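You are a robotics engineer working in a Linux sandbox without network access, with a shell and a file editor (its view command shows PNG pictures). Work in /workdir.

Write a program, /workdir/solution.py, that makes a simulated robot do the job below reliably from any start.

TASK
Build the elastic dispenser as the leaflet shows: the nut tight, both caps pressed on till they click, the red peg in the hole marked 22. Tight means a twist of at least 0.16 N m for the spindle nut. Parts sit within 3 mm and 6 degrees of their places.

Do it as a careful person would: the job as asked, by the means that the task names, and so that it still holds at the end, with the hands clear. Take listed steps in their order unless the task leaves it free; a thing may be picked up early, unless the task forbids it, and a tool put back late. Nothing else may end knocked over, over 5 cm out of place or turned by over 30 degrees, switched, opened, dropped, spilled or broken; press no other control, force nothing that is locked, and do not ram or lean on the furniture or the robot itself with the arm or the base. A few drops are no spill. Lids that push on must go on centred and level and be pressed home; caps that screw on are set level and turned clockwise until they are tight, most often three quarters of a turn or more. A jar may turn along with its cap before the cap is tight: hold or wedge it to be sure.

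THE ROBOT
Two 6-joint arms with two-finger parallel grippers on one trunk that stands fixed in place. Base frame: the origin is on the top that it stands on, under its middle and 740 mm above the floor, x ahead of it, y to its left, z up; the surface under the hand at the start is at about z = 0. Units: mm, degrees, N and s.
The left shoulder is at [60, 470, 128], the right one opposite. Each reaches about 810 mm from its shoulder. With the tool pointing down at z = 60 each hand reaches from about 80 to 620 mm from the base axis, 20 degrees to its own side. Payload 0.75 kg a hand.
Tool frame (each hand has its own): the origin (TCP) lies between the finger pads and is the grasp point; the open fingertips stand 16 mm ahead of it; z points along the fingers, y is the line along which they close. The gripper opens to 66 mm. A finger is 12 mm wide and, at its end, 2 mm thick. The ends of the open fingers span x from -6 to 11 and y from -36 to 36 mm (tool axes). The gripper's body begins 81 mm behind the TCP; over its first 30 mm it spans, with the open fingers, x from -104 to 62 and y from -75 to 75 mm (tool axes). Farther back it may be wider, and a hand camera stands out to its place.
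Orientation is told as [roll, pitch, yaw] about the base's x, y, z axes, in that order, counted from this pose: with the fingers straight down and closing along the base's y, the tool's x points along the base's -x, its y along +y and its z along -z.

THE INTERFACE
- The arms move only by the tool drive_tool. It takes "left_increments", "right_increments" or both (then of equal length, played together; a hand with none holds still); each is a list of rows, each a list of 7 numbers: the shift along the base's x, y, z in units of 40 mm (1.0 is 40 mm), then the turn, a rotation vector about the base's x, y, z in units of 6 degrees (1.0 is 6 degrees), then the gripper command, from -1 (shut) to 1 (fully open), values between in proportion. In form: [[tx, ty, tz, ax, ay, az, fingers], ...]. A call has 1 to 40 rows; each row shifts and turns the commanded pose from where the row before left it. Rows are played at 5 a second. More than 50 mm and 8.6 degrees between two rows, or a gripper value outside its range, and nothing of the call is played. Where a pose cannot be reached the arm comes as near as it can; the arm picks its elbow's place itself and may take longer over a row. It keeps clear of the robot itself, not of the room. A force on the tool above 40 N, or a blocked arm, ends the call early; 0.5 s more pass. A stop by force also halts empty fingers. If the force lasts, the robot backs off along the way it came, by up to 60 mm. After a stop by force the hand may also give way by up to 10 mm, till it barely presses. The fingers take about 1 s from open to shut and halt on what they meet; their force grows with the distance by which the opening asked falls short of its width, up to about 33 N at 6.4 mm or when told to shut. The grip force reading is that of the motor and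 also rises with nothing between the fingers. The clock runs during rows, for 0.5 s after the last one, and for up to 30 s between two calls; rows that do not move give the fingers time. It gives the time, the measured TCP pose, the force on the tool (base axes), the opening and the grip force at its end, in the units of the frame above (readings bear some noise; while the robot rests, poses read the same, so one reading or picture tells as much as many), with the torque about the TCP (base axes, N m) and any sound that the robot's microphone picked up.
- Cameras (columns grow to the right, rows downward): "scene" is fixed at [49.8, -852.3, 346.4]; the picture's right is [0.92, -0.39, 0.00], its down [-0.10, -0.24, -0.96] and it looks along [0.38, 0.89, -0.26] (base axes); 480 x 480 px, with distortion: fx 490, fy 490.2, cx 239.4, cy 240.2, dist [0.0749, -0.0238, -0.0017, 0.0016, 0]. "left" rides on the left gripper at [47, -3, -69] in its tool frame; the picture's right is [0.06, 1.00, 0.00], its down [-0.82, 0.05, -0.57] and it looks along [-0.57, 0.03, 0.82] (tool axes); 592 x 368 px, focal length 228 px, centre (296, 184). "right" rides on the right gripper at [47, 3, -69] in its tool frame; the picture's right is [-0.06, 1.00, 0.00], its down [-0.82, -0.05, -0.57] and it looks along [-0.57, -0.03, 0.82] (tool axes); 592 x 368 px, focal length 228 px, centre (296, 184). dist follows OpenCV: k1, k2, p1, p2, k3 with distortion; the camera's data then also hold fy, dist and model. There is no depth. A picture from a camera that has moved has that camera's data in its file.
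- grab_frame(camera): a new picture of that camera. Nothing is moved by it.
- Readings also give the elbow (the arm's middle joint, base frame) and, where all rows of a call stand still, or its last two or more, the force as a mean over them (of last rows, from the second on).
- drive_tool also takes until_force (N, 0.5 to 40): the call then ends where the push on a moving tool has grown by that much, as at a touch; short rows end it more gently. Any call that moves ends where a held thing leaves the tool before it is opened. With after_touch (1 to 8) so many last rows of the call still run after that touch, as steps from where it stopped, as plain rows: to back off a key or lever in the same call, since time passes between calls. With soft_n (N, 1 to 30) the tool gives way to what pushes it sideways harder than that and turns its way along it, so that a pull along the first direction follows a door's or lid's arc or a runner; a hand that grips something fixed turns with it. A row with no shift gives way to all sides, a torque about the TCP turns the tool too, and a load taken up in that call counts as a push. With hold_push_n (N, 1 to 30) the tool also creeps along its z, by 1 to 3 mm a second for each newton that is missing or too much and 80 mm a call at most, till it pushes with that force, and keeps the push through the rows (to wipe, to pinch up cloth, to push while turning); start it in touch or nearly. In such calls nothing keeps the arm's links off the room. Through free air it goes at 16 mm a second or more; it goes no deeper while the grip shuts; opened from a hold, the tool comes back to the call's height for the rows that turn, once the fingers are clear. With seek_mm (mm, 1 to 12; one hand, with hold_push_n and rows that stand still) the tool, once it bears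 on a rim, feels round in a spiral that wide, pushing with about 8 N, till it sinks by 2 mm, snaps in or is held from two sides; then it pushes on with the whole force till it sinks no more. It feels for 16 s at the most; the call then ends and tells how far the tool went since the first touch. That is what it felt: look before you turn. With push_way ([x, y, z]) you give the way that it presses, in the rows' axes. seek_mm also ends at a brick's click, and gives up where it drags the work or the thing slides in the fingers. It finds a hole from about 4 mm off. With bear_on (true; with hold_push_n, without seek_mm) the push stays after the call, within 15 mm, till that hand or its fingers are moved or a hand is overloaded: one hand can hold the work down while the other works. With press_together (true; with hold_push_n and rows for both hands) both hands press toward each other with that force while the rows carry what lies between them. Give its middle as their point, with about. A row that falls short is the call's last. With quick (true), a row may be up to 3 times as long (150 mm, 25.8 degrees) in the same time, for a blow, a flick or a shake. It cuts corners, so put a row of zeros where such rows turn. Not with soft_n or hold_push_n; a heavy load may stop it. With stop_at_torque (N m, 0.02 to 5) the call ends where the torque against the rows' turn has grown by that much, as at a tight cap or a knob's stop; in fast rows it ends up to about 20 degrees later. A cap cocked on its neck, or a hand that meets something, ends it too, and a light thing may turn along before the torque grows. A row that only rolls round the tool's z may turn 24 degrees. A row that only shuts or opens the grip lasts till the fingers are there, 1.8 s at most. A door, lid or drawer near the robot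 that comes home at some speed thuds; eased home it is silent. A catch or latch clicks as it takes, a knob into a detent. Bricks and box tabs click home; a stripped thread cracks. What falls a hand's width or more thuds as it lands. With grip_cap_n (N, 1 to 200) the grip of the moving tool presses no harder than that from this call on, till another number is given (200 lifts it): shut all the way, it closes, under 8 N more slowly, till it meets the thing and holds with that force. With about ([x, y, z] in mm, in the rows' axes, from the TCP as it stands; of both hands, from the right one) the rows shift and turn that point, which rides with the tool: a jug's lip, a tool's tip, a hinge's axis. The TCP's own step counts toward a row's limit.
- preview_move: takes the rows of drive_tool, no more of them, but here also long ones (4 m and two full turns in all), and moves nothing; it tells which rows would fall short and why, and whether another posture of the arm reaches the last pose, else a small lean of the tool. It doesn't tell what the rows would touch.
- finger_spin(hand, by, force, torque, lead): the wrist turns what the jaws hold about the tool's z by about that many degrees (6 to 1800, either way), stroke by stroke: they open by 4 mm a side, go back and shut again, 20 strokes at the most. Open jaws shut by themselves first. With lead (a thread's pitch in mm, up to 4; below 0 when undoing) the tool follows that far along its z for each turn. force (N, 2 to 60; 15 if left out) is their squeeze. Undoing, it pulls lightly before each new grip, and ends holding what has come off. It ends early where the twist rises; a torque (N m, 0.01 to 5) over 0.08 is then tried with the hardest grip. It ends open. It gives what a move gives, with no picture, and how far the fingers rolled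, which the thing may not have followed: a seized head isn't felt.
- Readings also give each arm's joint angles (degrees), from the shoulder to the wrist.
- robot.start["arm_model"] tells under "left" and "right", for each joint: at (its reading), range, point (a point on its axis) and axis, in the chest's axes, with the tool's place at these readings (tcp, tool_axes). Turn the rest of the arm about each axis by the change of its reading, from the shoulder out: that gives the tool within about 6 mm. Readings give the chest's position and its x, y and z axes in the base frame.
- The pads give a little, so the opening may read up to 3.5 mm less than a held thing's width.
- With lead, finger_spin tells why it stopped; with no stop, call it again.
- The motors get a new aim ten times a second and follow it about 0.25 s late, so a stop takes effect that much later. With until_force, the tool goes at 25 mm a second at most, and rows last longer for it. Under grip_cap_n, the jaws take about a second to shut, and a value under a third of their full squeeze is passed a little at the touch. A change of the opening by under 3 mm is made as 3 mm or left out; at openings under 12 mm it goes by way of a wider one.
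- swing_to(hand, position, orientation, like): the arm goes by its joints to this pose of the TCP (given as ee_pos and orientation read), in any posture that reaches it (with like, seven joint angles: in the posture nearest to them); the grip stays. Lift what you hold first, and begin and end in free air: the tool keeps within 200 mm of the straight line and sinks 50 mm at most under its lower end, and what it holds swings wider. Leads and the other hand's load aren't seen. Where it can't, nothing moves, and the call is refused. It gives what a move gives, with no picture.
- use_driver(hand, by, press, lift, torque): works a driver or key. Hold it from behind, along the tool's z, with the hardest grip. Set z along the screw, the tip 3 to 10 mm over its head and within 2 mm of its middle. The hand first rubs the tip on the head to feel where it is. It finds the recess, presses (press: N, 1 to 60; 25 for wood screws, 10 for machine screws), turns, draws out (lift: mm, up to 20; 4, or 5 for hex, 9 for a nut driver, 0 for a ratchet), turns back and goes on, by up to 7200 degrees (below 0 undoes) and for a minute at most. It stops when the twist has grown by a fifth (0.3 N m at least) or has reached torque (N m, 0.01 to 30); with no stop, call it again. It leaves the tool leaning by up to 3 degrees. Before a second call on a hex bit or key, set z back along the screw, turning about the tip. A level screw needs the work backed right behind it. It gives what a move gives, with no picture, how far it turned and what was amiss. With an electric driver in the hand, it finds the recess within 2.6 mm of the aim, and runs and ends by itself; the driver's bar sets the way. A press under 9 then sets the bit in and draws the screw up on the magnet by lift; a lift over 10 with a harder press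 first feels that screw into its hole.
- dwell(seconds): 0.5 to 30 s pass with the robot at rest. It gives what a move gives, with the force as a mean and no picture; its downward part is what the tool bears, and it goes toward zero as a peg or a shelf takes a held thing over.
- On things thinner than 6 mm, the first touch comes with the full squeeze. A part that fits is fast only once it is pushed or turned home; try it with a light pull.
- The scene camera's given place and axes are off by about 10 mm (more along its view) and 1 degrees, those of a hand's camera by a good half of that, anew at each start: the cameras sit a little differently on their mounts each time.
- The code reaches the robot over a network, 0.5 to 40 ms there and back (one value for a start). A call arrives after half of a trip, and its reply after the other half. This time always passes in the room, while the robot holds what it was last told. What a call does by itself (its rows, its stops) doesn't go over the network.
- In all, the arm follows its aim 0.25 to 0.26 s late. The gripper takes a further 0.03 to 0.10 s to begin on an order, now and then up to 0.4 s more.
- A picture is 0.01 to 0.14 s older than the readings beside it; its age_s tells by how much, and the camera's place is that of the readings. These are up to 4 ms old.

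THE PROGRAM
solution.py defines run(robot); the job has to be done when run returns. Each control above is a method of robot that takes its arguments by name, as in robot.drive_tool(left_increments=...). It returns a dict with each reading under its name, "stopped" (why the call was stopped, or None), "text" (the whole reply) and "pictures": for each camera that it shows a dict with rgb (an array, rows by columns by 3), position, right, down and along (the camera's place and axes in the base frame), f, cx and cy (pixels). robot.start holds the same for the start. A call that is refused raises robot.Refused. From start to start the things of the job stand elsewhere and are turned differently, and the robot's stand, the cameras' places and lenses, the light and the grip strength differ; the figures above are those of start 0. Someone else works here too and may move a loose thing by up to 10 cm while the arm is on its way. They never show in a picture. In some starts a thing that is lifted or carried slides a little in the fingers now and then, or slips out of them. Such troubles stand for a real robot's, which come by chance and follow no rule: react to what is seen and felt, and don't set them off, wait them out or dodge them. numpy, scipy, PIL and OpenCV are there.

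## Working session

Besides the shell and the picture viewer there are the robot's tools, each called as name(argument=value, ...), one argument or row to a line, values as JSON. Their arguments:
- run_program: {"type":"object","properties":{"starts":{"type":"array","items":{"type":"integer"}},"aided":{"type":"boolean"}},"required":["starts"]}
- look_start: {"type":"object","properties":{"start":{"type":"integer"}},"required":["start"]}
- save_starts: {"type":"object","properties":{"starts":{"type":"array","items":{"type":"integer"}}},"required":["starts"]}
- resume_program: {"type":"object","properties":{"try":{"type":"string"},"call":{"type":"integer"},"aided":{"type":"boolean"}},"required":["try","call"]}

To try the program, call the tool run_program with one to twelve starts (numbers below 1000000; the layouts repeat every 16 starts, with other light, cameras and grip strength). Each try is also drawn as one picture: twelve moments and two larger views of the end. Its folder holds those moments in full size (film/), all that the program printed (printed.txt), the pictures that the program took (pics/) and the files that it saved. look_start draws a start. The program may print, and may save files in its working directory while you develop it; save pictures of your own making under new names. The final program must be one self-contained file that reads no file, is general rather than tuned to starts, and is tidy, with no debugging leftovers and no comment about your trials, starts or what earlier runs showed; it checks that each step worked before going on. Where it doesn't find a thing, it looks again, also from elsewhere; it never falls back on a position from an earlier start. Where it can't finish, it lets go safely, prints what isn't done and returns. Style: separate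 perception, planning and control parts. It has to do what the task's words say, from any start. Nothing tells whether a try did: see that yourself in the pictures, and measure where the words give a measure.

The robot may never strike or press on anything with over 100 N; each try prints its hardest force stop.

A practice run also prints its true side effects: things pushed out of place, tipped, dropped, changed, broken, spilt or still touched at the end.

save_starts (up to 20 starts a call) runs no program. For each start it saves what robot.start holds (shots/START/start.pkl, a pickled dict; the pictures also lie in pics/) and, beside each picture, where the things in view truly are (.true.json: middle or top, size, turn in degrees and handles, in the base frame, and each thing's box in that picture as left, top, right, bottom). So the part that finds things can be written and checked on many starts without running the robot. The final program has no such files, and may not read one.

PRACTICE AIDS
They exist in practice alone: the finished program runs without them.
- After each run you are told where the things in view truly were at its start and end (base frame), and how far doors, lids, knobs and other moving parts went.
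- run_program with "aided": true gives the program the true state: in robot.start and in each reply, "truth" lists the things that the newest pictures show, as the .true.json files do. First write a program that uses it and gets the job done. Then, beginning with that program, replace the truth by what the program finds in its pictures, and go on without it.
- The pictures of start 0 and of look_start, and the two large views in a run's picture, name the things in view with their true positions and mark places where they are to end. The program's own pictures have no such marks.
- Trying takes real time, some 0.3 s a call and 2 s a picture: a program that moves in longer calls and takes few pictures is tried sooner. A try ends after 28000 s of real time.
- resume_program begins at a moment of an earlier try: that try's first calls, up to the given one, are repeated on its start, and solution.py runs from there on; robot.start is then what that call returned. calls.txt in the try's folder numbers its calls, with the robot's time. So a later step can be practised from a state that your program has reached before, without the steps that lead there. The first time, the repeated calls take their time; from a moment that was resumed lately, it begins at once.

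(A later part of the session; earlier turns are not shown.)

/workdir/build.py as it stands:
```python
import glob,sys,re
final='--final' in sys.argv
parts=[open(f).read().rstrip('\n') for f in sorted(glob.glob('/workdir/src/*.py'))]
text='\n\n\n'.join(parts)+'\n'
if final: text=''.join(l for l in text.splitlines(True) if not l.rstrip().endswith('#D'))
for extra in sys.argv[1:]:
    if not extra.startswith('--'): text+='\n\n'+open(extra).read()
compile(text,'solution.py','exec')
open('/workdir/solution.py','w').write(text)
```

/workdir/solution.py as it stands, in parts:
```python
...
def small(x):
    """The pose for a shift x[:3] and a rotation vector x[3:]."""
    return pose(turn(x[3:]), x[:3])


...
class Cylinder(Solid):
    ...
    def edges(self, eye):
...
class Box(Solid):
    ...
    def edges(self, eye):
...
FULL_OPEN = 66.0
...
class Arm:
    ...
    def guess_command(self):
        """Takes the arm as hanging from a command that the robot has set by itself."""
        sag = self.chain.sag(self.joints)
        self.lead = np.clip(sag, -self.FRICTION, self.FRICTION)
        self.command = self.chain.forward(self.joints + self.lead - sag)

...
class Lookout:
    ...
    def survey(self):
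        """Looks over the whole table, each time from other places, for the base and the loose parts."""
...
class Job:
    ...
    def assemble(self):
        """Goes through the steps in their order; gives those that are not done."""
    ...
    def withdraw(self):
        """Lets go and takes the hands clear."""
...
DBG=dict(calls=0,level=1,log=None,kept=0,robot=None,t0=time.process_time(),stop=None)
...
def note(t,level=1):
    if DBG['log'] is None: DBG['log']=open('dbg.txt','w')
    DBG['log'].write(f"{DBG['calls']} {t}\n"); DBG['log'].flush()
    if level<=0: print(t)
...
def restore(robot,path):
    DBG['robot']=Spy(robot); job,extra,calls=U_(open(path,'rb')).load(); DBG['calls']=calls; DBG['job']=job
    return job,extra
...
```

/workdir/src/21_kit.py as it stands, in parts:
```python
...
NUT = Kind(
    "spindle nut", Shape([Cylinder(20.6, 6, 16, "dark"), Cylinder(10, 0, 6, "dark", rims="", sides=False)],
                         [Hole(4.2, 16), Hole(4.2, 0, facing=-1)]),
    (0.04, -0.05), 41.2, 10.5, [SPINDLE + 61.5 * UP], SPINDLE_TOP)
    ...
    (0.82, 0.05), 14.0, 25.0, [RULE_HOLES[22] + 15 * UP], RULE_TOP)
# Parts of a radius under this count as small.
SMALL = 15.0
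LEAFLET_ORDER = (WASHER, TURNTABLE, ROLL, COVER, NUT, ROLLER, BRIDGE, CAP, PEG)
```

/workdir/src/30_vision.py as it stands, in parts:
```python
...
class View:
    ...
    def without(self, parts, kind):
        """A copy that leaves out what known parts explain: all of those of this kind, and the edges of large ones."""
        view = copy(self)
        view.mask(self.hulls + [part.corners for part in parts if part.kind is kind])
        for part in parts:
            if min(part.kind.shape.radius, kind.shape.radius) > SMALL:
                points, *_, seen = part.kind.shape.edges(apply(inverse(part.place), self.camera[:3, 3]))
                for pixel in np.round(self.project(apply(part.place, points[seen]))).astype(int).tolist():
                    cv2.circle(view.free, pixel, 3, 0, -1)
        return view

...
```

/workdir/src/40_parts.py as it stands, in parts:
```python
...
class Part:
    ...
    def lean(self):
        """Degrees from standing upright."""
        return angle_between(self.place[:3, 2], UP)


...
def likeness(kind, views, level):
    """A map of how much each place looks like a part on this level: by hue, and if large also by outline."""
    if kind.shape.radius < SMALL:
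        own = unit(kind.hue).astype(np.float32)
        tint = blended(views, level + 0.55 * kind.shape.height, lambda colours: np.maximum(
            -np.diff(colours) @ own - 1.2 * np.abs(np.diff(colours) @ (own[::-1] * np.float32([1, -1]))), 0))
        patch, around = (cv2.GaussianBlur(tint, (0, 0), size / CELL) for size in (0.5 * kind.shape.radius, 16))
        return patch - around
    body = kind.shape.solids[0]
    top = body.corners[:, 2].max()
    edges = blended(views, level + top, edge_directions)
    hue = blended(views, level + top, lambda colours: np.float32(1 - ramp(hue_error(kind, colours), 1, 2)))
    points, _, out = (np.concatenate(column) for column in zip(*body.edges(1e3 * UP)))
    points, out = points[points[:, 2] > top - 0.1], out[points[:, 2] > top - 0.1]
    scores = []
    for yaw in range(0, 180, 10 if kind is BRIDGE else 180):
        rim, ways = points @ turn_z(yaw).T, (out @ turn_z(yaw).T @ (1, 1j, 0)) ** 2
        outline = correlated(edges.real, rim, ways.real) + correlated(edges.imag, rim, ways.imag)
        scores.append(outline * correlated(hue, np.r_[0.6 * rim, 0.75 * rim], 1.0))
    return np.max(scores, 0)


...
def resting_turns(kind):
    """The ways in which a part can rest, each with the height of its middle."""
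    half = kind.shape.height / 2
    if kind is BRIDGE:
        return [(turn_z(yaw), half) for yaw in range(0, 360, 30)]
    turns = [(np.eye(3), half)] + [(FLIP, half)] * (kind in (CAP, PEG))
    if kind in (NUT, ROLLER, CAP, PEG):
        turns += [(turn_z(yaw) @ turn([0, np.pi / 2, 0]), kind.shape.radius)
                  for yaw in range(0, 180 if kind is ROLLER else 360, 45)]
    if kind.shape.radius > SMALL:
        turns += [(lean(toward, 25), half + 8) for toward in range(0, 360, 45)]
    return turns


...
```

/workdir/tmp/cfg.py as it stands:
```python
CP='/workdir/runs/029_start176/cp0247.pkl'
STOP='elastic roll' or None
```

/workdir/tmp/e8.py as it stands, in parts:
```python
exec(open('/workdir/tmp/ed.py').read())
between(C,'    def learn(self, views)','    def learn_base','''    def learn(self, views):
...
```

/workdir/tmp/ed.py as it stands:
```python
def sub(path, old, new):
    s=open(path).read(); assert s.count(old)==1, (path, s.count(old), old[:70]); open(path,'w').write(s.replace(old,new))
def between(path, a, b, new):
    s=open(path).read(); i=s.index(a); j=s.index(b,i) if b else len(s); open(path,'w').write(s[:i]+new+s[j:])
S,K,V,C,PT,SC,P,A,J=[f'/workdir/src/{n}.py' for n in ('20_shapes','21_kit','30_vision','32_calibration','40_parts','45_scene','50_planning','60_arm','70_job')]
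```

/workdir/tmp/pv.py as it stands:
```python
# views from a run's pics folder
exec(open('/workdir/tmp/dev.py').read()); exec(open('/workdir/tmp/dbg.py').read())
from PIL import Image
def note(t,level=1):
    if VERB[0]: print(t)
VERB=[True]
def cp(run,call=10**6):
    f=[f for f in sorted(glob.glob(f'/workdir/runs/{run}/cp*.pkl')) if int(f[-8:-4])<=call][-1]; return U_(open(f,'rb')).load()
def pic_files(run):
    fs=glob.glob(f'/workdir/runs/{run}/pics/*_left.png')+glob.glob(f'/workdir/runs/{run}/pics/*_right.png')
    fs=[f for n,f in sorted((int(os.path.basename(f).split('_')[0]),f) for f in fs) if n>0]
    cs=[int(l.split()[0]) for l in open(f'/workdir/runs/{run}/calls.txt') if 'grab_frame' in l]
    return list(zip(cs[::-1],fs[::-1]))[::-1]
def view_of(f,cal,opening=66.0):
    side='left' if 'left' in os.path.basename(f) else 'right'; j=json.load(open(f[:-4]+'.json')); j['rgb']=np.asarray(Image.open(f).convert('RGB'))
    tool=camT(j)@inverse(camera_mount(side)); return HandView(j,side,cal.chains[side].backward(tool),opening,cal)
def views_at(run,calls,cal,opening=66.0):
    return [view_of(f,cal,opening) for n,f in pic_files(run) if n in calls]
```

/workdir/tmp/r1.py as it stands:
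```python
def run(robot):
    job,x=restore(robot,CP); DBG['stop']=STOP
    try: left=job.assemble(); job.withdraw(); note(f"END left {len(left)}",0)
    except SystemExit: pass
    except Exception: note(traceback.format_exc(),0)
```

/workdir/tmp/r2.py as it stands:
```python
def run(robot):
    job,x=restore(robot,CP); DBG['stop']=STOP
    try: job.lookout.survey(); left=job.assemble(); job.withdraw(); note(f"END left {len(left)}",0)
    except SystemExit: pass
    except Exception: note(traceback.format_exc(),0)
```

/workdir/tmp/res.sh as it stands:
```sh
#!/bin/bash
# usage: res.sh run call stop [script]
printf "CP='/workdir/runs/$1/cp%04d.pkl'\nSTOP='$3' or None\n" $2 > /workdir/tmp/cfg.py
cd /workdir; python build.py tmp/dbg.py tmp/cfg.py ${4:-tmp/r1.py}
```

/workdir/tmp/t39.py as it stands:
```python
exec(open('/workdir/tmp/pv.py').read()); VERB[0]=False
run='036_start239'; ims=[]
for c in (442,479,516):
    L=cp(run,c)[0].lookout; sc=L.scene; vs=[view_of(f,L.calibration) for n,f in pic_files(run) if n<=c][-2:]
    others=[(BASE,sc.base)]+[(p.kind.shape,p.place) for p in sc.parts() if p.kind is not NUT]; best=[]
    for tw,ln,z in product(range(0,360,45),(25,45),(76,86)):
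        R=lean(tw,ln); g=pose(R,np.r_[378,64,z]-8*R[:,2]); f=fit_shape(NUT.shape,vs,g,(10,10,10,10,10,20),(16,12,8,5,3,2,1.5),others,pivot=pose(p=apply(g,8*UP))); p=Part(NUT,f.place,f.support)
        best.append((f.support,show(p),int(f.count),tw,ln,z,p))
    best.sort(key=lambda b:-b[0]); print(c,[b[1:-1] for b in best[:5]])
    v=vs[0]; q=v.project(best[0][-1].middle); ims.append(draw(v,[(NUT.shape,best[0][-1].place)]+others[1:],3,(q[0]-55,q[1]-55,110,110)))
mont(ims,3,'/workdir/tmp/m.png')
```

View /workdir/tmp/m.png

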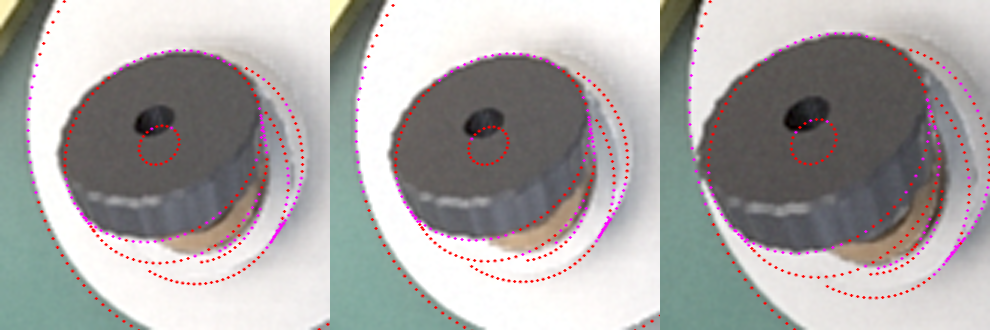

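```bash
cd /workdir && export OMP_NUM_THREADS=1 OPENBLAS_NUM_THREADS=1 && sed -i 's/(25,45),(76,86)):/(25,),(92,98)):/; s/np.r_\[378,64,z\]/np.r_[374,66,z]/' tmp/t39.py && python tmp/t39.py | cut -c1-230
```

```text
442 [('nut[378  64  84]t44m0.46', 144, 0, 25, 98), ('nut[378  64  84]t44m0.46', 144, 315, 25, 98), ('nut[378  64  84]t44m0.45', 142, 315, 25, 92), ('nut[378  64  83]t43m0.45', 140, 270, 25, 92), ('nut[378  64  84]t44m0.44', 138, 0
479 [('nut[378  64  83]t43m0.47', 147, 0, 25, 98), ('nut[378  64  84]t44m0.47', 146, 315, 25, 92), ('nut[378  64  84]t44m0.45', 142, 0, 25, 92), ('nut[378  64  84]t44m0.45', 140, 315, 25, 98), ('nut[379  65  80]t9m0.42', 128, 225,
516 [('nut[378  64  84]t44m0.42', 130, 270, 25, 92), ('nut[378  64  84]t45m0.39', 123, 315, 25, 92), ('nut[379  65  80]t10m0.38', 115, 225, 25, 98), ('nut[378  64  84]t44m0.37', 116, 315, 25, 98), ('nut[378  64  84]t45m0.37', 115,
```

```bash
cd /workdir && export OMP_NUM_THREADS=1 OPENBLAS_NUM_THREADS=1 && sed -i 's/(25,),(92,98)):/(25,40),(84,92)):/; s/(16,12,8,5,3,2,1.5)/(8,6,5,3,2,1.5)/' tmp/t39.py && python tmp/t39.py | cut -c1-230
```

```text
442 [('nut[376  66  87]t61m0.81', 256, 315, 40, 84), ('nut[376  66  87]t61m0.80', 253, 315, 40, 92), ('nut[374  67  86]t25m0.46', 140, 315, 25, 92), ('nut[374  67  86]t24m0.46', 139, 315, 25, 84), ('nut[378  64  84]t44m0.46', 144,
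479 [('nut[376  66  87]t62m0.88', 279, 315, 40, 84), ('nut[376  66  87]t62m0.87', 275, 315, 40, 92), ('nut[376  65  85]t38m0.45', 141, 270, 40, 92), ('nut[378  64  84]t44m0.45', 141, 270, 25, 84), ('nut[378  64  84]t44m0.45', 141,
516 [('nut[376  65  87]t60m0.81', 255, 315, 40, 84), ('nut[374  67  86]t26m0.46', 138, 315, 25, 84), ('nut[374  67  86]t27m0.45', 136, 270, 40, 84), ('nut[374  67  86]t26m0.44', 133, 315, 25, 92), ('nut[374  67  86]t26m0.44', 132,
```

```bash
cd /workdir && export OMP_NUM_THREADS=1 OPENBLAS_NUM_THREADS=1 && python - <<'E'
exec(open('/workdir/tmp/ed.py').read())
sub(PT,"""        turns += [(lean(toward, 25), half + 8) for toward in range(0, 360, 45)]
""","""        turns += [(lean(toward, degrees), half + 8)
                  for degrees, toward in product((25, 55) if kind is NUT else (25,), range(0, 360, 45))]
""")
E
(timeout 570 python tmp/t34.py 036_start239:397,433,470 036_start235:463 > tmp/a.txt 2>&1 & timeout 570 python tmp/t34.py 036_start233:92,261,602 > tmp/b.txt 2>&1; wait); cat tmp/a.txt tmp/b.txt | tr -d "',"; ls runs/036_start235/cp* runs/036_start239/cp* | sed 's/.*start//' | tr '\n' ' '; sed -n '435,440p' runs/036_start235/calls.txt
```

```text
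239 397 71s 8 8 new [(nut [488 387 19] 49 0.37)] old [(nut [372 26 34] 4 0.61)] low [(nut 0.37) (cap 0.81)]
239 433 77s 8 8 new [(nut [483 378 4] 91 0.52)] old [(nut [378 65 83] 30 0.75)] low [(nut 0.52)]
239 470 80s 8 8 new [(nut [582 43 33] 33 0.6)] old [(nut [376 65 85] 24 0.59)] low [(nut 0.6) (cap 0.79)]
235 463 97s 8 8 new [] old [] low [(plate 0.73)]
233 92 73s 12 11 new [(plate [260 -235 25] 2 0.88) (cover [460 -339 19] 1 0.79)] old [(plate [557 -135 58] 1 0.57)] low [(cover 0.79) (cap 0.7)]
233 261 118s 10 11 new [(cover [459 -340 18] 1 0.68) (plate [260 -235 25] 1 0.83) (cap [311 -340 20] 2 0.86) (cap [352 -322 15] 85 0.69)] old [(cover [392 309 31] 19 0.68) (plate [222 -429 10] 3 0.53) (cap [350 -321 22] 1 0.73) (cap [360 305 29] 89 0.65) (cap [315 -341 -5] 0 0.63)] low [(cover 0.68) (plate 0.83) (cap 0.69)]
233 602 70s 9 9 new [(plate [260 -235 25] 2 0.88) (cover [459 -339 19] 1 0.75)] old [(cover [364 143 35] 11 0.91) (plate [558 -135 59] 8 0.55)] low [(cover 0.75) (cap 0.79)]
235/cp0000.pkl 235/cp0119.pkl 235/cp0145.pkl 235/cp0211.pkl 235/cp0237.pkl 235/cp0305.pkl 235/cp0331.pkl 235/cp0397.pkl 235/cp0419.pkl 235/cp0488.pkl 235/cp0501.pkl 235/cp0602.pkl 235/cp0664.pkl 235/cp0733.pkl 235/cp0751.pkl 239/cp0000.pkl 239/cp0114.pkl 239/cp0138.pkl 239/cp0156.pkl 239/cp0183.pkl 239/cp0288.pkl 239/cp0314.pkl 239/cp0331.pkl 239/cp0354.pkl 239/cp0557.pkl 435 1062.9 s drive_tool
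436 1064.5 s drive_tool
437 1066.2 s drive_tool
438 1067.6 s drive_tool
439 1072.6 s drive_tool
440 1072.6 s grab_frame
```

```bash
cd /workdir && export OMP_NUM_THREADS=1 OPENBLAS_NUM_THREADS=1 && python - <<'E'
exec(open('/workdir/tmp/ed.py').read())
sub(K,"""# Parts of a radius under this count as small.
SMALL = 15.0
""","""# The radii under which a part counts as small and over which it counts as large.
SMALL, LARGE = 15.0, 40.0
""")
sub(V,"kind.shape.radius) > SMALL:","kind.shape.radius) > LARGE:")
sub(V,'''        """A copy that leaves out what known parts explain: all of those of this kind, and the edges of large ones."""''','''        """A copy for seeking a kind: known parts of that kind are masked, and for a large kind large parts' edges."""''')
sub(PT,"by hue, and if large also by outline.","by hue and, unless it is small, by outline.")
E
(timeout 570 python tmp/t34.py 036_start239:397,433 > tmp/a.txt 2>&1 & timeout 570 python tmp/t34.py 036_start239:470,507 > tmp/b.txt 2>&1; wait); cat tmp/a.txt tmp/b.txt | tr -d "',"; cat > tmp/r3.py <<'E'
def run(robot):
    job,x=restore(robot,CP); DBG['stop']=STOP
    for arm in job.lookout.arms.values(): arm.readings.update(robot.start); arm.guess_command(); arm.asked=FULL_OPEN
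    job.handler.carried=None; job.lookout.working=WORKING
    try: job.lookout.survey(); left=job.assemble(); job.withdraw(); note(f"END left {len(left)}",0)
    except SystemExit: pass
    except Exception: note(traceback.format_exc(),0)
E
bash tmp/res.sh 036_start235 419 "guide roller" tmp/r3.py; echo "WORKING='right'" >> solution.py; awk 'length>120 && !/#D/{print FILENAME":"FNR": "length}' src/*.py
```

```text
239 397 56s 8 8 new [(nut [377 65 84] 60 0.93)] old [(nut [372 26 34] 4 0.61)] low [(cap 0.81)]
239 433 54s 8 8 new [(nut [376 65 86] 64 0.86)] old [(nut [378 65 83] 30 0.75)] low []
239 470 54s 9 8 new [(nut [376 65 87] 65 0.92) (nut [582 43 33] 33 0.6)] old [(nut [376 65 85] 24 0.59)] low [(nut 0.6) (cap 0.79)]
239 507 74s 8 8 new [(nut [383 67 73] 56 0.69)] old [(nut [385 65 59] 5 0.45)] low [(nut 0.69) (cap 0.8)]
```

resume_program(
  try="036_start235",
  call=438,
)

```text
start 235: the program ran to its end; ended at 1631 s after 304 calls; force stops 0; side effects: none; picture: runs/037_start235/film.png
truly, at the start (base frame, mm): dispenser base middle [351.0, -25.0, 49.0], turned -91.0 degrees; brake washer middle [494.0, 107.0, 23.0], turned -91.0 degrees; reel turntable middle [278.0, 255.0, 33.0], turned -103.0 degrees; elastic roll middle [447.0, 268.0, 29.0], turned 92.0 degrees; reel cover middle [504.0, -336.0, 22.0], turned 93.0 degrees; guide roller middle [489.0, 164.0, 24.0], turned 179.0 degrees; guide roller middle [524.0, -203.0, 24.0], turned 144.0 degrees; guide roller middle [519.0, -68.0, 24.0], turned 153.0 degrees; bridge plate middle [249.0, -278.0, 27.0], turned -91.0 degrees; length peg middle [498.0, -112.0, 30.0], turned 92.0 degrees; spindle nut middle [335.0, -271.0, 20.0], turned 138.0 degrees; pin cap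 middle [307.0, -357.0, 21.0], turned -70.0 degrees; pin cap middle [345.0, -378.0, 21.0], turned -133.0 degrees; teal scrunchie middle [235.0, -458.0, 14.0], its own corners [[222.0, -433.0, 15.0], [211.0, -475.0, 13.0], [255.0, -478.0, 13.0], [248.0, -432.0, 14.0]], 71% lying open; satin scarf middle [483.0, -567.0, 19.0], its own corners [[441.0, -500.0, 0.0], [405.0, -634.0, 0.0], [609.0, -685.0, 5.0], [561.0, -456.0, 0.0]], 33% lying open; small dish middle [235.0, -500.0, 5.0], turned -90.0 degrees
truly, at the end (base frame, mm): dispenser base middle [352.0, -25.0, 49.0], turned -91.0 degrees; reel turntable middle [372.0, 64.0, 52.0], turned -10.0 degrees; elastic roll middle [372.0, 64.0, 53.0], turned -5.0 degrees; reel cover middle [372.0, 65.0, 59.0], turned -176.0 degrees; guide roller middle [489.0, 164.0, 24.0], turned 179.0 degrees; guide roller middle [524.0, -204.0, 24.0], turned 144.0 degrees; guide roller middle [519.0, -68.0, 24.0], turned 153.0 degrees; bridge plate middle [249.0, -278.0, 27.0], turned -91.0 degrees; length peg middle [498.0, -112.0, 30.0], turned 92.0 degrees; spindle nut middle [372.0, 64.0, 83.0], turned -143.0 degrees; pin cap middle [307.0, -357.0, 21.0], turned -70.0 degrees; pin cap middle [345.0, -378.0, 21.0], turned -133.0 degrees; dispenser kit board middle [476.0, -28.0, 14.0], turned -91.0 degrees; teal scrunchie middle [235.0, -458.0, 14.0], its own corners [[222.0, -433.0, 15.0], [211.0, -475.0, 13.0], [255.0, -478.0, 13.0], [248.0, -432.0, 14.0]], 71% lying open; small dish middle [235.0, -500.0, 5.0], turned -90.0 degrees; brown hair claw middle [235.0, -542.0, 19.0], turned -82.0 degrees
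```

```bash
cd /workdir && grep "TROUBLE\|inspect\|plan\|seat\|nut over\|!drive\|==" runs/037_start235/dbg.txt | cut -c1-100; bash tmp/res.sh 036_start239 557 "fasten" tmp/r2.py
```

```text
444 == spindle nut  clock 1109.6 cpu 76
449 inspect nut[365 -37  29]t4m0.89
449   nut over 0.79 boss 0.34 upright 0.75
449 plan right final False tilt 38 cost 26.8
472 inspect nut[236 -89  32]t89m0.75
472 plan right final True tilt 40 cost 11.5
491 == hover spindle nut  clock 1300.0 cpu 144
505 seat nut[372  63  89]t0m0.99 [-0.2  0.3  7.7]
505 == fasten spindle nut  clock 1332.6 cpu 148
723 seat nut[373  63  82]t0m0.76 [-0.2  0.2  0.4]
723 == guide roller  clock 1630.7 cpu 152
```

resume_program(
  try="036_start239",
  call=557,
)

```text
start 239: the program ran to its end; ended at 1545 s after 58 calls; force stops 0; side effects: none; picture: runs/038_start239/film.png
truly, at the start (base frame, mm): dispenser base middle [356.0, -30.0, 49.0], turned -91.0 degrees; brake washer middle [499.0, 102.0, 23.0], turned -91.0 degrees; reel turntable middle [279.0, 270.0, 33.0], turned -79.0 degrees; elastic roll middle [416.0, 261.0, 29.0], turned -80.0 degrees; reel cover middle [431.0, -320.0, 22.0], turned 91.0 degrees; guide roller middle [413.0, 147.0, 24.0], turned 89.0 degrees; guide roller middle [401.0, -225.0, 24.0], turned -26.0 degrees; guide roller middle [522.0, -126.0, 24.0], turned -7.0 degrees; bridge plate middle [253.0, -282.0, 27.0], turned -91.0 degrees; length peg middle [494.0, -233.0, 30.0], turned 17.0 degrees; spindle nut middle [326.0, -279.0, 20.0], turned 33.0 degrees; pin cap middle [315.0, -400.0, 9.0], turned 37.0 degrees; pin cap middle [325.0, -365.0, 21.0], turned -18.0 degrees; dispenser kit board middle [481.0, -32.0, 14.0], turned -91.0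 degrees; teal scrunchie middle [235.0, -458.0, 14.0], its own corners [[222.0, -433.0, 15.0], [211.0, -475.0, 13.0], [255.0, -478.0, 13.0], [248.0, -432.0, 14.0]], 71% lying open; small dish middle [235.0, -500.0, 5.0], turned -90.0 degrees
truly, at the end (base frame, mm): dispenser base middle [355.0, -30.0, 49.0], turned -91.0 degrees; reel turntable middle [376.0, 60.0, 52.0], turned -150.0 degrees; elastic roll middle [376.0, 61.0, 53.0], turned -107.0 degrees; reel cover middle [376.0, 62.0, 59.0], turned 179.0 degrees; guide roller middle [413.0, 147.0, 24.0], turned 89.0 degrees; guide roller middle [401.0, -225.0, 24.0], turned -26.0 degrees; guide roller middle [522.0, -126.0, 24.0], turned -7.0 degrees; bridge plate middle [253.0, -282.0, 27.0], turned -91.0 degrees; length peg middle [494.0, -233.0, 30.0], turned 17.0 degrees; spindle nut middle [376.0, 60.0, 90.0], turned -93.0 degrees; pin cap middle [315.0, -400.0, 9.0], turned 37.0 degrees; pin cap middle [325.0, -365.0, 21.0], turned -18.0 degrees; dispenser kit board middle [480.0, -32.0, 14.0], turned -91.0 degrees; teal scrunchie middle [235.0, -458.0, 14.0], its own corners [[222.0, -433.0, 15.0], [211.0, -475.0, 13.0], [255.0, -478.0, 13.0], [248.0, -432.0, 14.0]], 71% lying open; small dish middle [235.0, -500.0, 5.0], turned -90.0 degrees; brown hair claw middle [235.0, -542.0, 19.0], turned -82.0 degrees
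```

save_starts(
  starts=[300,301,302,303,304,305,306,307,308,309,310,311,312,313,314,315,316,317,318,319],
)

```text
shots/300: start.pkl, pics/000_scene.true.json, pics/000_right.true.json, pics/000_left.true.json
shots/301: start.pkl, pics/000_scene.true.json, pics/000_right.true.json, pics/000_left.true.json
shots/302: start.pkl, pics/000_scene.true.json, pics/000_right.true.json, pics/000_left.true.json
shots/303: start.pkl, pics/000_scene.true.json, pics/000_right.true.json, pics/000_left.true.json
shots/304: start.pkl, pics/000_scene.true.json, pics/000_right.true.json, pics/000_left.true.json
shots/305: start.pkl, pics/000_scene.true.json, pics/000_right.true.json, pics/000_left.true.json
shots/306: start.pkl, pics/000_scene.true.json, pics/000_right.true.json, pics/000_left.true.json
shots/307: start.pkl, pics/000_scene.true.json, pics/000_right.true.json, pics/000_left.true.json
shots/308: start.pkl, pics/000_scene.true.json, pics/000_right.true.json, pics/000_left.true.json
shots/309: start.pkl, pics/000_scene.true.json, pics/000_right.true.json, pics/000_left.true.json
shots/310: start.pkl, pics/000_scene.true.json, pics/000_right.true.json, pics/000_left.true.json
shots/311: start.pkl, pics/000_scene.true.json, pics/000_right.true.json, pics/000_left.true.json
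shots/312: start.pkl, pics/000_scene.true.json, pics/000_right.true.json, pics/000_left.true.json
shots/313: start.pkl, pics/000_scene.true.json, pics/000_right.true.json, pics/000_left.true.json
shots/314: start.pkl, pics/000_scene.true.json, pics/000_right.true.json, pics/000_left.true.json
shots/315: start.pkl, pics/000_scene.true.json, pics/000_right.true.json, pics/000_left.true.json
shots/316: start.pkl, pics/000_scene.true.json, pics/000_right.true.json, pics/000_left.true.json
shots/317: start.pkl, pics/000_scene.true.json, pics/000_right.true.json, pics/000_left.true.json
shots/318: start.pkl, pics/000_scene.true.json, pics/000_right.true.json, pics/000_left.true.json
shots/319: start.pkl, pics/000_scene.true.json, pics/000_right.true.json, pics/000_left.true.json
```

save_starts(
  starts=[320,321,322,323,324,325,326,327,328,329,330,331,332,333,334,335,336,337,338,339],
)

```text
shots/320: start.pkl, pics/000_scene.true.json, pics/000_right.true.json, pics/000_left.true.json
shots/321: start.pkl, pics/000_scene.true.json, pics/000_right.true.json, pics/000_left.true.json
shots/322: start.pkl, pics/000_scene.true.json, pics/000_right.true.json, pics/000_left.true.json
shots/323: start.pkl, pics/000_scene.true.json, pics/000_right.true.json, pics/000_left.true.json
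shots/324: start.pkl, pics/000_scene.true.json, pics/000_right.true.json, pics/000_left.true.json
shots/325: start.pkl, pics/000_scene.true.json, pics/000_right.true.json, pics/000_left.true.json
shots/326: start.pkl, pics/000_scene.true.json, pics/000_right.true.json, pics/000_left.true.json
shots/327: start.pkl, pics/000_scene.true.json, pics/000_right.true.json, pics/000_left.true.json
shots/328: start.pkl, pics/000_scene.true.json, pics/000_right.true.json, pics/000_left.true.json
shots/329: start.pkl, pics/000_scene.true.json, pics/000_right.true.json, pics/000_left.true.json
shots/330: start.pkl, pics/000_scene.true.json, pics/000_right.true.json, pics/000_left.true.json
shots/331: start.pkl, pics/000_scene.true.json, pics/000_right.true.json, pics/000_left.true.json
shots/332: start.pkl, pics/000_scene.true.json, pics/000_right.true.json, pics/000_left.true.json
shots/333: start.pkl, pics/000_scene.true.json, pics/000_right.true.json, pics/000_left.true.json
shots/334: start.pkl, pics/000_scene.true.json, pics/000_right.true.json, pics/000_left.true.json
shots/335: start.pkl, pics/000_scene.true.json, pics/000_right.true.json, pics/000_left.true.json
shots/336: start.pkl, pics/000_scene.true.json, pics/000_right.true.json, pics/000_left.true.json
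shots/337: start.pkl, pics/000_scene.true.json, pics/000_right.true.json, pics/000_left.true.json
shots/338: start.pkl, pics/000_scene.true.json, pics/000_right.true.json, pics/000_left.true.json
shots/339: start.pkl, pics/000_scene.true.json, pics/000_right.true.json, pics/000_left.true.json
```

save_starts(
  starts=[340,341,342,343,344,345,346,347,348,349,350,351,352,353,354,355,356,357,358,359],
)

```text
shots/340: start.pkl, pics/000_scene.true.json, pics/000_right.true.json, pics/000_left.true.json
shots/341: start.pkl, pics/000_scene.true.json, pics/000_right.true.json, pics/000_left.true.json
shots/342: start.pkl, pics/000_scene.true.json, pics/000_right.true.json, pics/000_left.true.json
shots/343: start.pkl, pics/000_scene.true.json, pics/000_right.true.json, pics/000_left.true.json
shots/344: start.pkl, pics/000_scene.true.json, pics/000_right.true.json, pics/000_left.true.json
shots/345: start.pkl, pics/000_scene.true.json, pics/000_right.true.json, pics/000_left.true.json
shots/346: start.pkl, pics/000_scene.true.json, pics/000_right.true.json, pics/000_left.true.json
shots/347: start.pkl, pics/000_scene.true.json, pics/000_right.true.json, pics/000_left.true.json
shots/348: start.pkl, pics/000_scene.true.json, pics/000_right.true.json, pics/000_left.true.json
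shots/349: start.pkl, pics/000_scene.true.json, pics/000_right.true.json, pics/000_left.true.json
shots/350: start.pkl, pics/000_scene.true.json, pics/000_right.true.json, pics/000_left.true.json
shots/351: start.pkl, pics/000_scene.true.json, pics/000_right.true.json, pics/000_left.true.json
shots/352: start.pkl, pics/000_scene.true.json, pics/000_right.true.json, pics/000_left.true.json
shots/353: start.pkl, pics/000_scene.true.json, pics/000_right.true.json, pics/000_left.true.json
shots/354: start.pkl, pics/000_scene.true.json, pics/000_right.true.json, pics/000_left.true.json
shots/355: start.pkl, pics/000_scene.true.json, pics/000_right.true.json, pics/000_left.true.json
shots/356: start.pkl, pics/000_scene.true.json, pics/000_right.true.json, pics/000_left.true.json
shots/357: start.pkl, pics/000_scene.true.json, pics/000_right.true.json, pics/000_left.true.json
shots/358: start.pkl, pics/000_scene.true.json, pics/000_right.true.json, pics/000_left.true.json
shots/359: start.pkl, pics/000_scene.true.json, pics/000_right.true.json, pics/000_left.true.json
```

```bash
cd /workdir && cat > tmp/t40.py <<'E'
import glob,cv2,numpy as np,re
R={}
for f in glob.glob('shots/*/pics/000_[lr]*.png')+glob.glob('runs/03[346]*/pics/000_[lr]*.png'):
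    n=int(re.search(r'(\d+)/pics',f)[1]); im=cv2.imread(f).astype(np.float32); top=im[:150]
    g=np.log(top+12); hp=top.mean(2)-cv2.GaussianBlur(top.mean(2),(0,0),1.5)
    R[n,f.split('_')[-1][0]]=(np.median(top.mean(2)),(top.min(2)>240).mean(),np.median(g[...,2]-g[...,0]),np.median(g[...,1]-.5*(g[...,0]+g[...,2])),np.median(np.abs(hp))/np.median(top)*100,np.percentile(np.abs(hp),99)/np.median(top))
K=list(R); A=np.array([R[k] for k in K]); print(len(K))
for j,nm in enumerate(('bright','clipped','red-blue','green','noise','sharp')):
    o=np.argsort(A[:,j]); f=lambda ix:' '.join(f'{K[i][0]}{K[i][1]}:{A[i,j]:.2f}' for i in ix)
    print(nm,f'med {np.median(A[:,j]):.2f} | low',f(o[:5]),'| high',f(o[::-1][:7]))
print([np.round(R[233,s],2) for s in 'lr'])
E
python tmp/t40.py
```

```text
210
bright med 156.50 | low 358l:104.00 237l:110.67 358r:113.33 231l:115.00 305l:115.33 | high 233r:232.33 336r:226.67 210r:220.67 313l:220.33 223r:212.33 336l:204.33 232l:202.33
clipped med 0.00 | low 356l:0.00 356r:0.00 358l:0.00 341r:0.00 354l:0.00 | high 233r:0.32 355l:0.20 12l:0.19 313l:0.17 330l:0.17 302l:0.11 336l:0.10
red-blue med -0.09 | low 342l:-0.26 316l:-0.23 210l:-0.23 341r:-0.21 357l:-0.21 | high 355r:0.34 345l:0.08 302l:0.08 0l:0.07 354r:0.06 307l:0.05 329l:0.04
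green med 0.03 | low 232r:0.00 317l:0.01 314l:0.01 7l:0.01 334r:0.01 | high 315r:0.07 226l:0.07 302r:0.07 5r:0.06 2l:0.06 331r:0.06 219r:0.06
noise med 0.71 | low 233r:0.27 223l:0.37 12l:0.38 347l:0.39 300l:0.40 | high 225r:1.42 335r:1.41 331r:1.32 231l:1.31 6r:1.29 315l:1.28 238l:1.26
sharp med 0.25 | low 343l:0.11 341r:0.12 320r:0.12 334l:0.13 335l:0.13 | high 231l:0.53 226l:0.53 300r:0.45 310r:0.45 9r:0.45 318l:0.45 309r:0.43
[array([1.7767e+02, 0.0000e+00, 2.0000e-02, 4.0000e-02, 6.3000e-01,
       2.6000e-01]), array([ 2.3233e+02,  3.2000e-01, -0.0000e+00,  6.0000e-02,  2.7000e-01,
        1.8000e-01])]
```

```bash
cd /workdir && cp -r src tmp/src_v9 && export OMP_NUM_THREADS=1 OPENBLAS_NUM_THREADS=1 && python build.py tmp/dbg.py tmp/r0.py && wc -l solution.py src/*.py && cat tmp/r0.py && cat tmp/dbg.py && ls runs | tail -5
```

```text
  2205 solution.py
    16 src/00_head.py
    87 src/10_geometry.py
    57 src/15_kinematics.py
   144 src/20_shapes.py
    75 src/21_kit.py
    57 src/22_hand.py
   189 src/30_vision.py
   166 src/32_calibration.py
   217 src/40_parts.py
    97 src/45_scene.py
   334 src/50_planning.py
   177 src/60_arm.py
   523 src/70_job.py
  4344 total
def run(robot):
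    DBG['robot']=robot=Spy(robot); DBG['job']=job=Job(robot)
    try:
        left=job.assemble(); job.withdraw(); note(f"END left {len(left)}",0); checkpoint(job,'end')
    except SystemExit: pass
    except Exception: note(traceback.format_exc(),0)
import pickle,os,time,copyreg,traceback
np.set_printoptions(precision=2,suppress=True,linewidth=200)
DBG=dict(calls=0,level=1,log=None,kept=0,robot=None,t0=time.process_time(),stop=None)
class Spy:
    def __init__(s,r): s._r=r; s.start=r.start; s.Refused=r.Refused; s.truth={}; s.last=None
    def __getattr__(s,n):
        f=getattr(s._r,n)
        def g(**k):
            DBG['calls']+=1; r=f(**k); s.last=r
            if r.get('truth'): s.truth=r['truth']
            t=r.get('text','')
            snd=[l for l in t.splitlines() if any(w in l.lower() for w in('sound','heard','click','thud','crack'))]
            if r.get('stopped') or snd: note(f"   !{n} {str(r.get('stopped'))[:110]} {snd}",1)
            return r
        return g
def note(t,level=1):
    if DBG['log'] is None: DBG['log']=open('dbg.txt','w')
    DBG['log'].write(f"{DBG['calls']} {t}\n"); DBG['log'].flush()
    if level<=0: print(t)
def show(p): return f"{p.kind.name.split()[-1]}{p.middle.round().astype(int)}t{p.lean:.0f}m{p.merit:.2f}"
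def keep(view,items,tag):
    DBG['kept']+=1
    pickle.dump((dict((k,view.picture[k]) for k in('rgb','f','cx','cy')),view.side,view.joints,view.opening,[(SHAPES.index(s),T) for s,T in items]),open(f"k{DBG['calls']:04d}_{tag}{DBG['kept']}.pkl",'wb'))
SHAPES=[k.shape for k in LEAFLET_ORDER]+[BASE,BOARD]
class P_(pickle.Pickler):
    def persistent_id(s,o):
        if isinstance(o,Spy): return 'robot'
        if isinstance(o,Kind): return 'k%d'%[k.name for k in LEAFLET_ORDER].index(o.name)
        if isinstance(o,type) and o.__name__ in globals() and globals()[o.__name__] is o and o.__module__==Job.__module__: return 'c'+o.__name__
class U_(pickle.Unpickler):
    def persistent_load(s,i): return DBG['robot'] if i=='robot' else LEAFLET_ORDER[int(i[1:])] if i[0]=='k' else globals()[i[1:]]
def checkpoint(job,tag,**extra):
    job=DBG['job']; rd=job.lookout.arms['left'].readings
    note(f"== {tag}  clock {rd.get('clock')} cpu {time.process_time()-DBG['t0']:.0f}",1)
    for k in ('pictures','truth','text'): rd.pop(k,None)
    P_(open(f"cp{DBG['calls']:04d}.pkl",'wb')).dump((job,extra,DBG['calls']))
    if DBG['stop'] and tag.startswith(DBG['stop']): raise SystemExit
def restore(robot,path):
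    DBG['robot']=Spy(robot); job,extra,calls=U_(open(path,'rb')).load(); DBG['calls']=calls; DBG['job']=job
    return job,extra
def wrap(d): return (d+180.0)%360.0-180.0
036_start237
036_start238
036_start239
037_start235
038_start239
```

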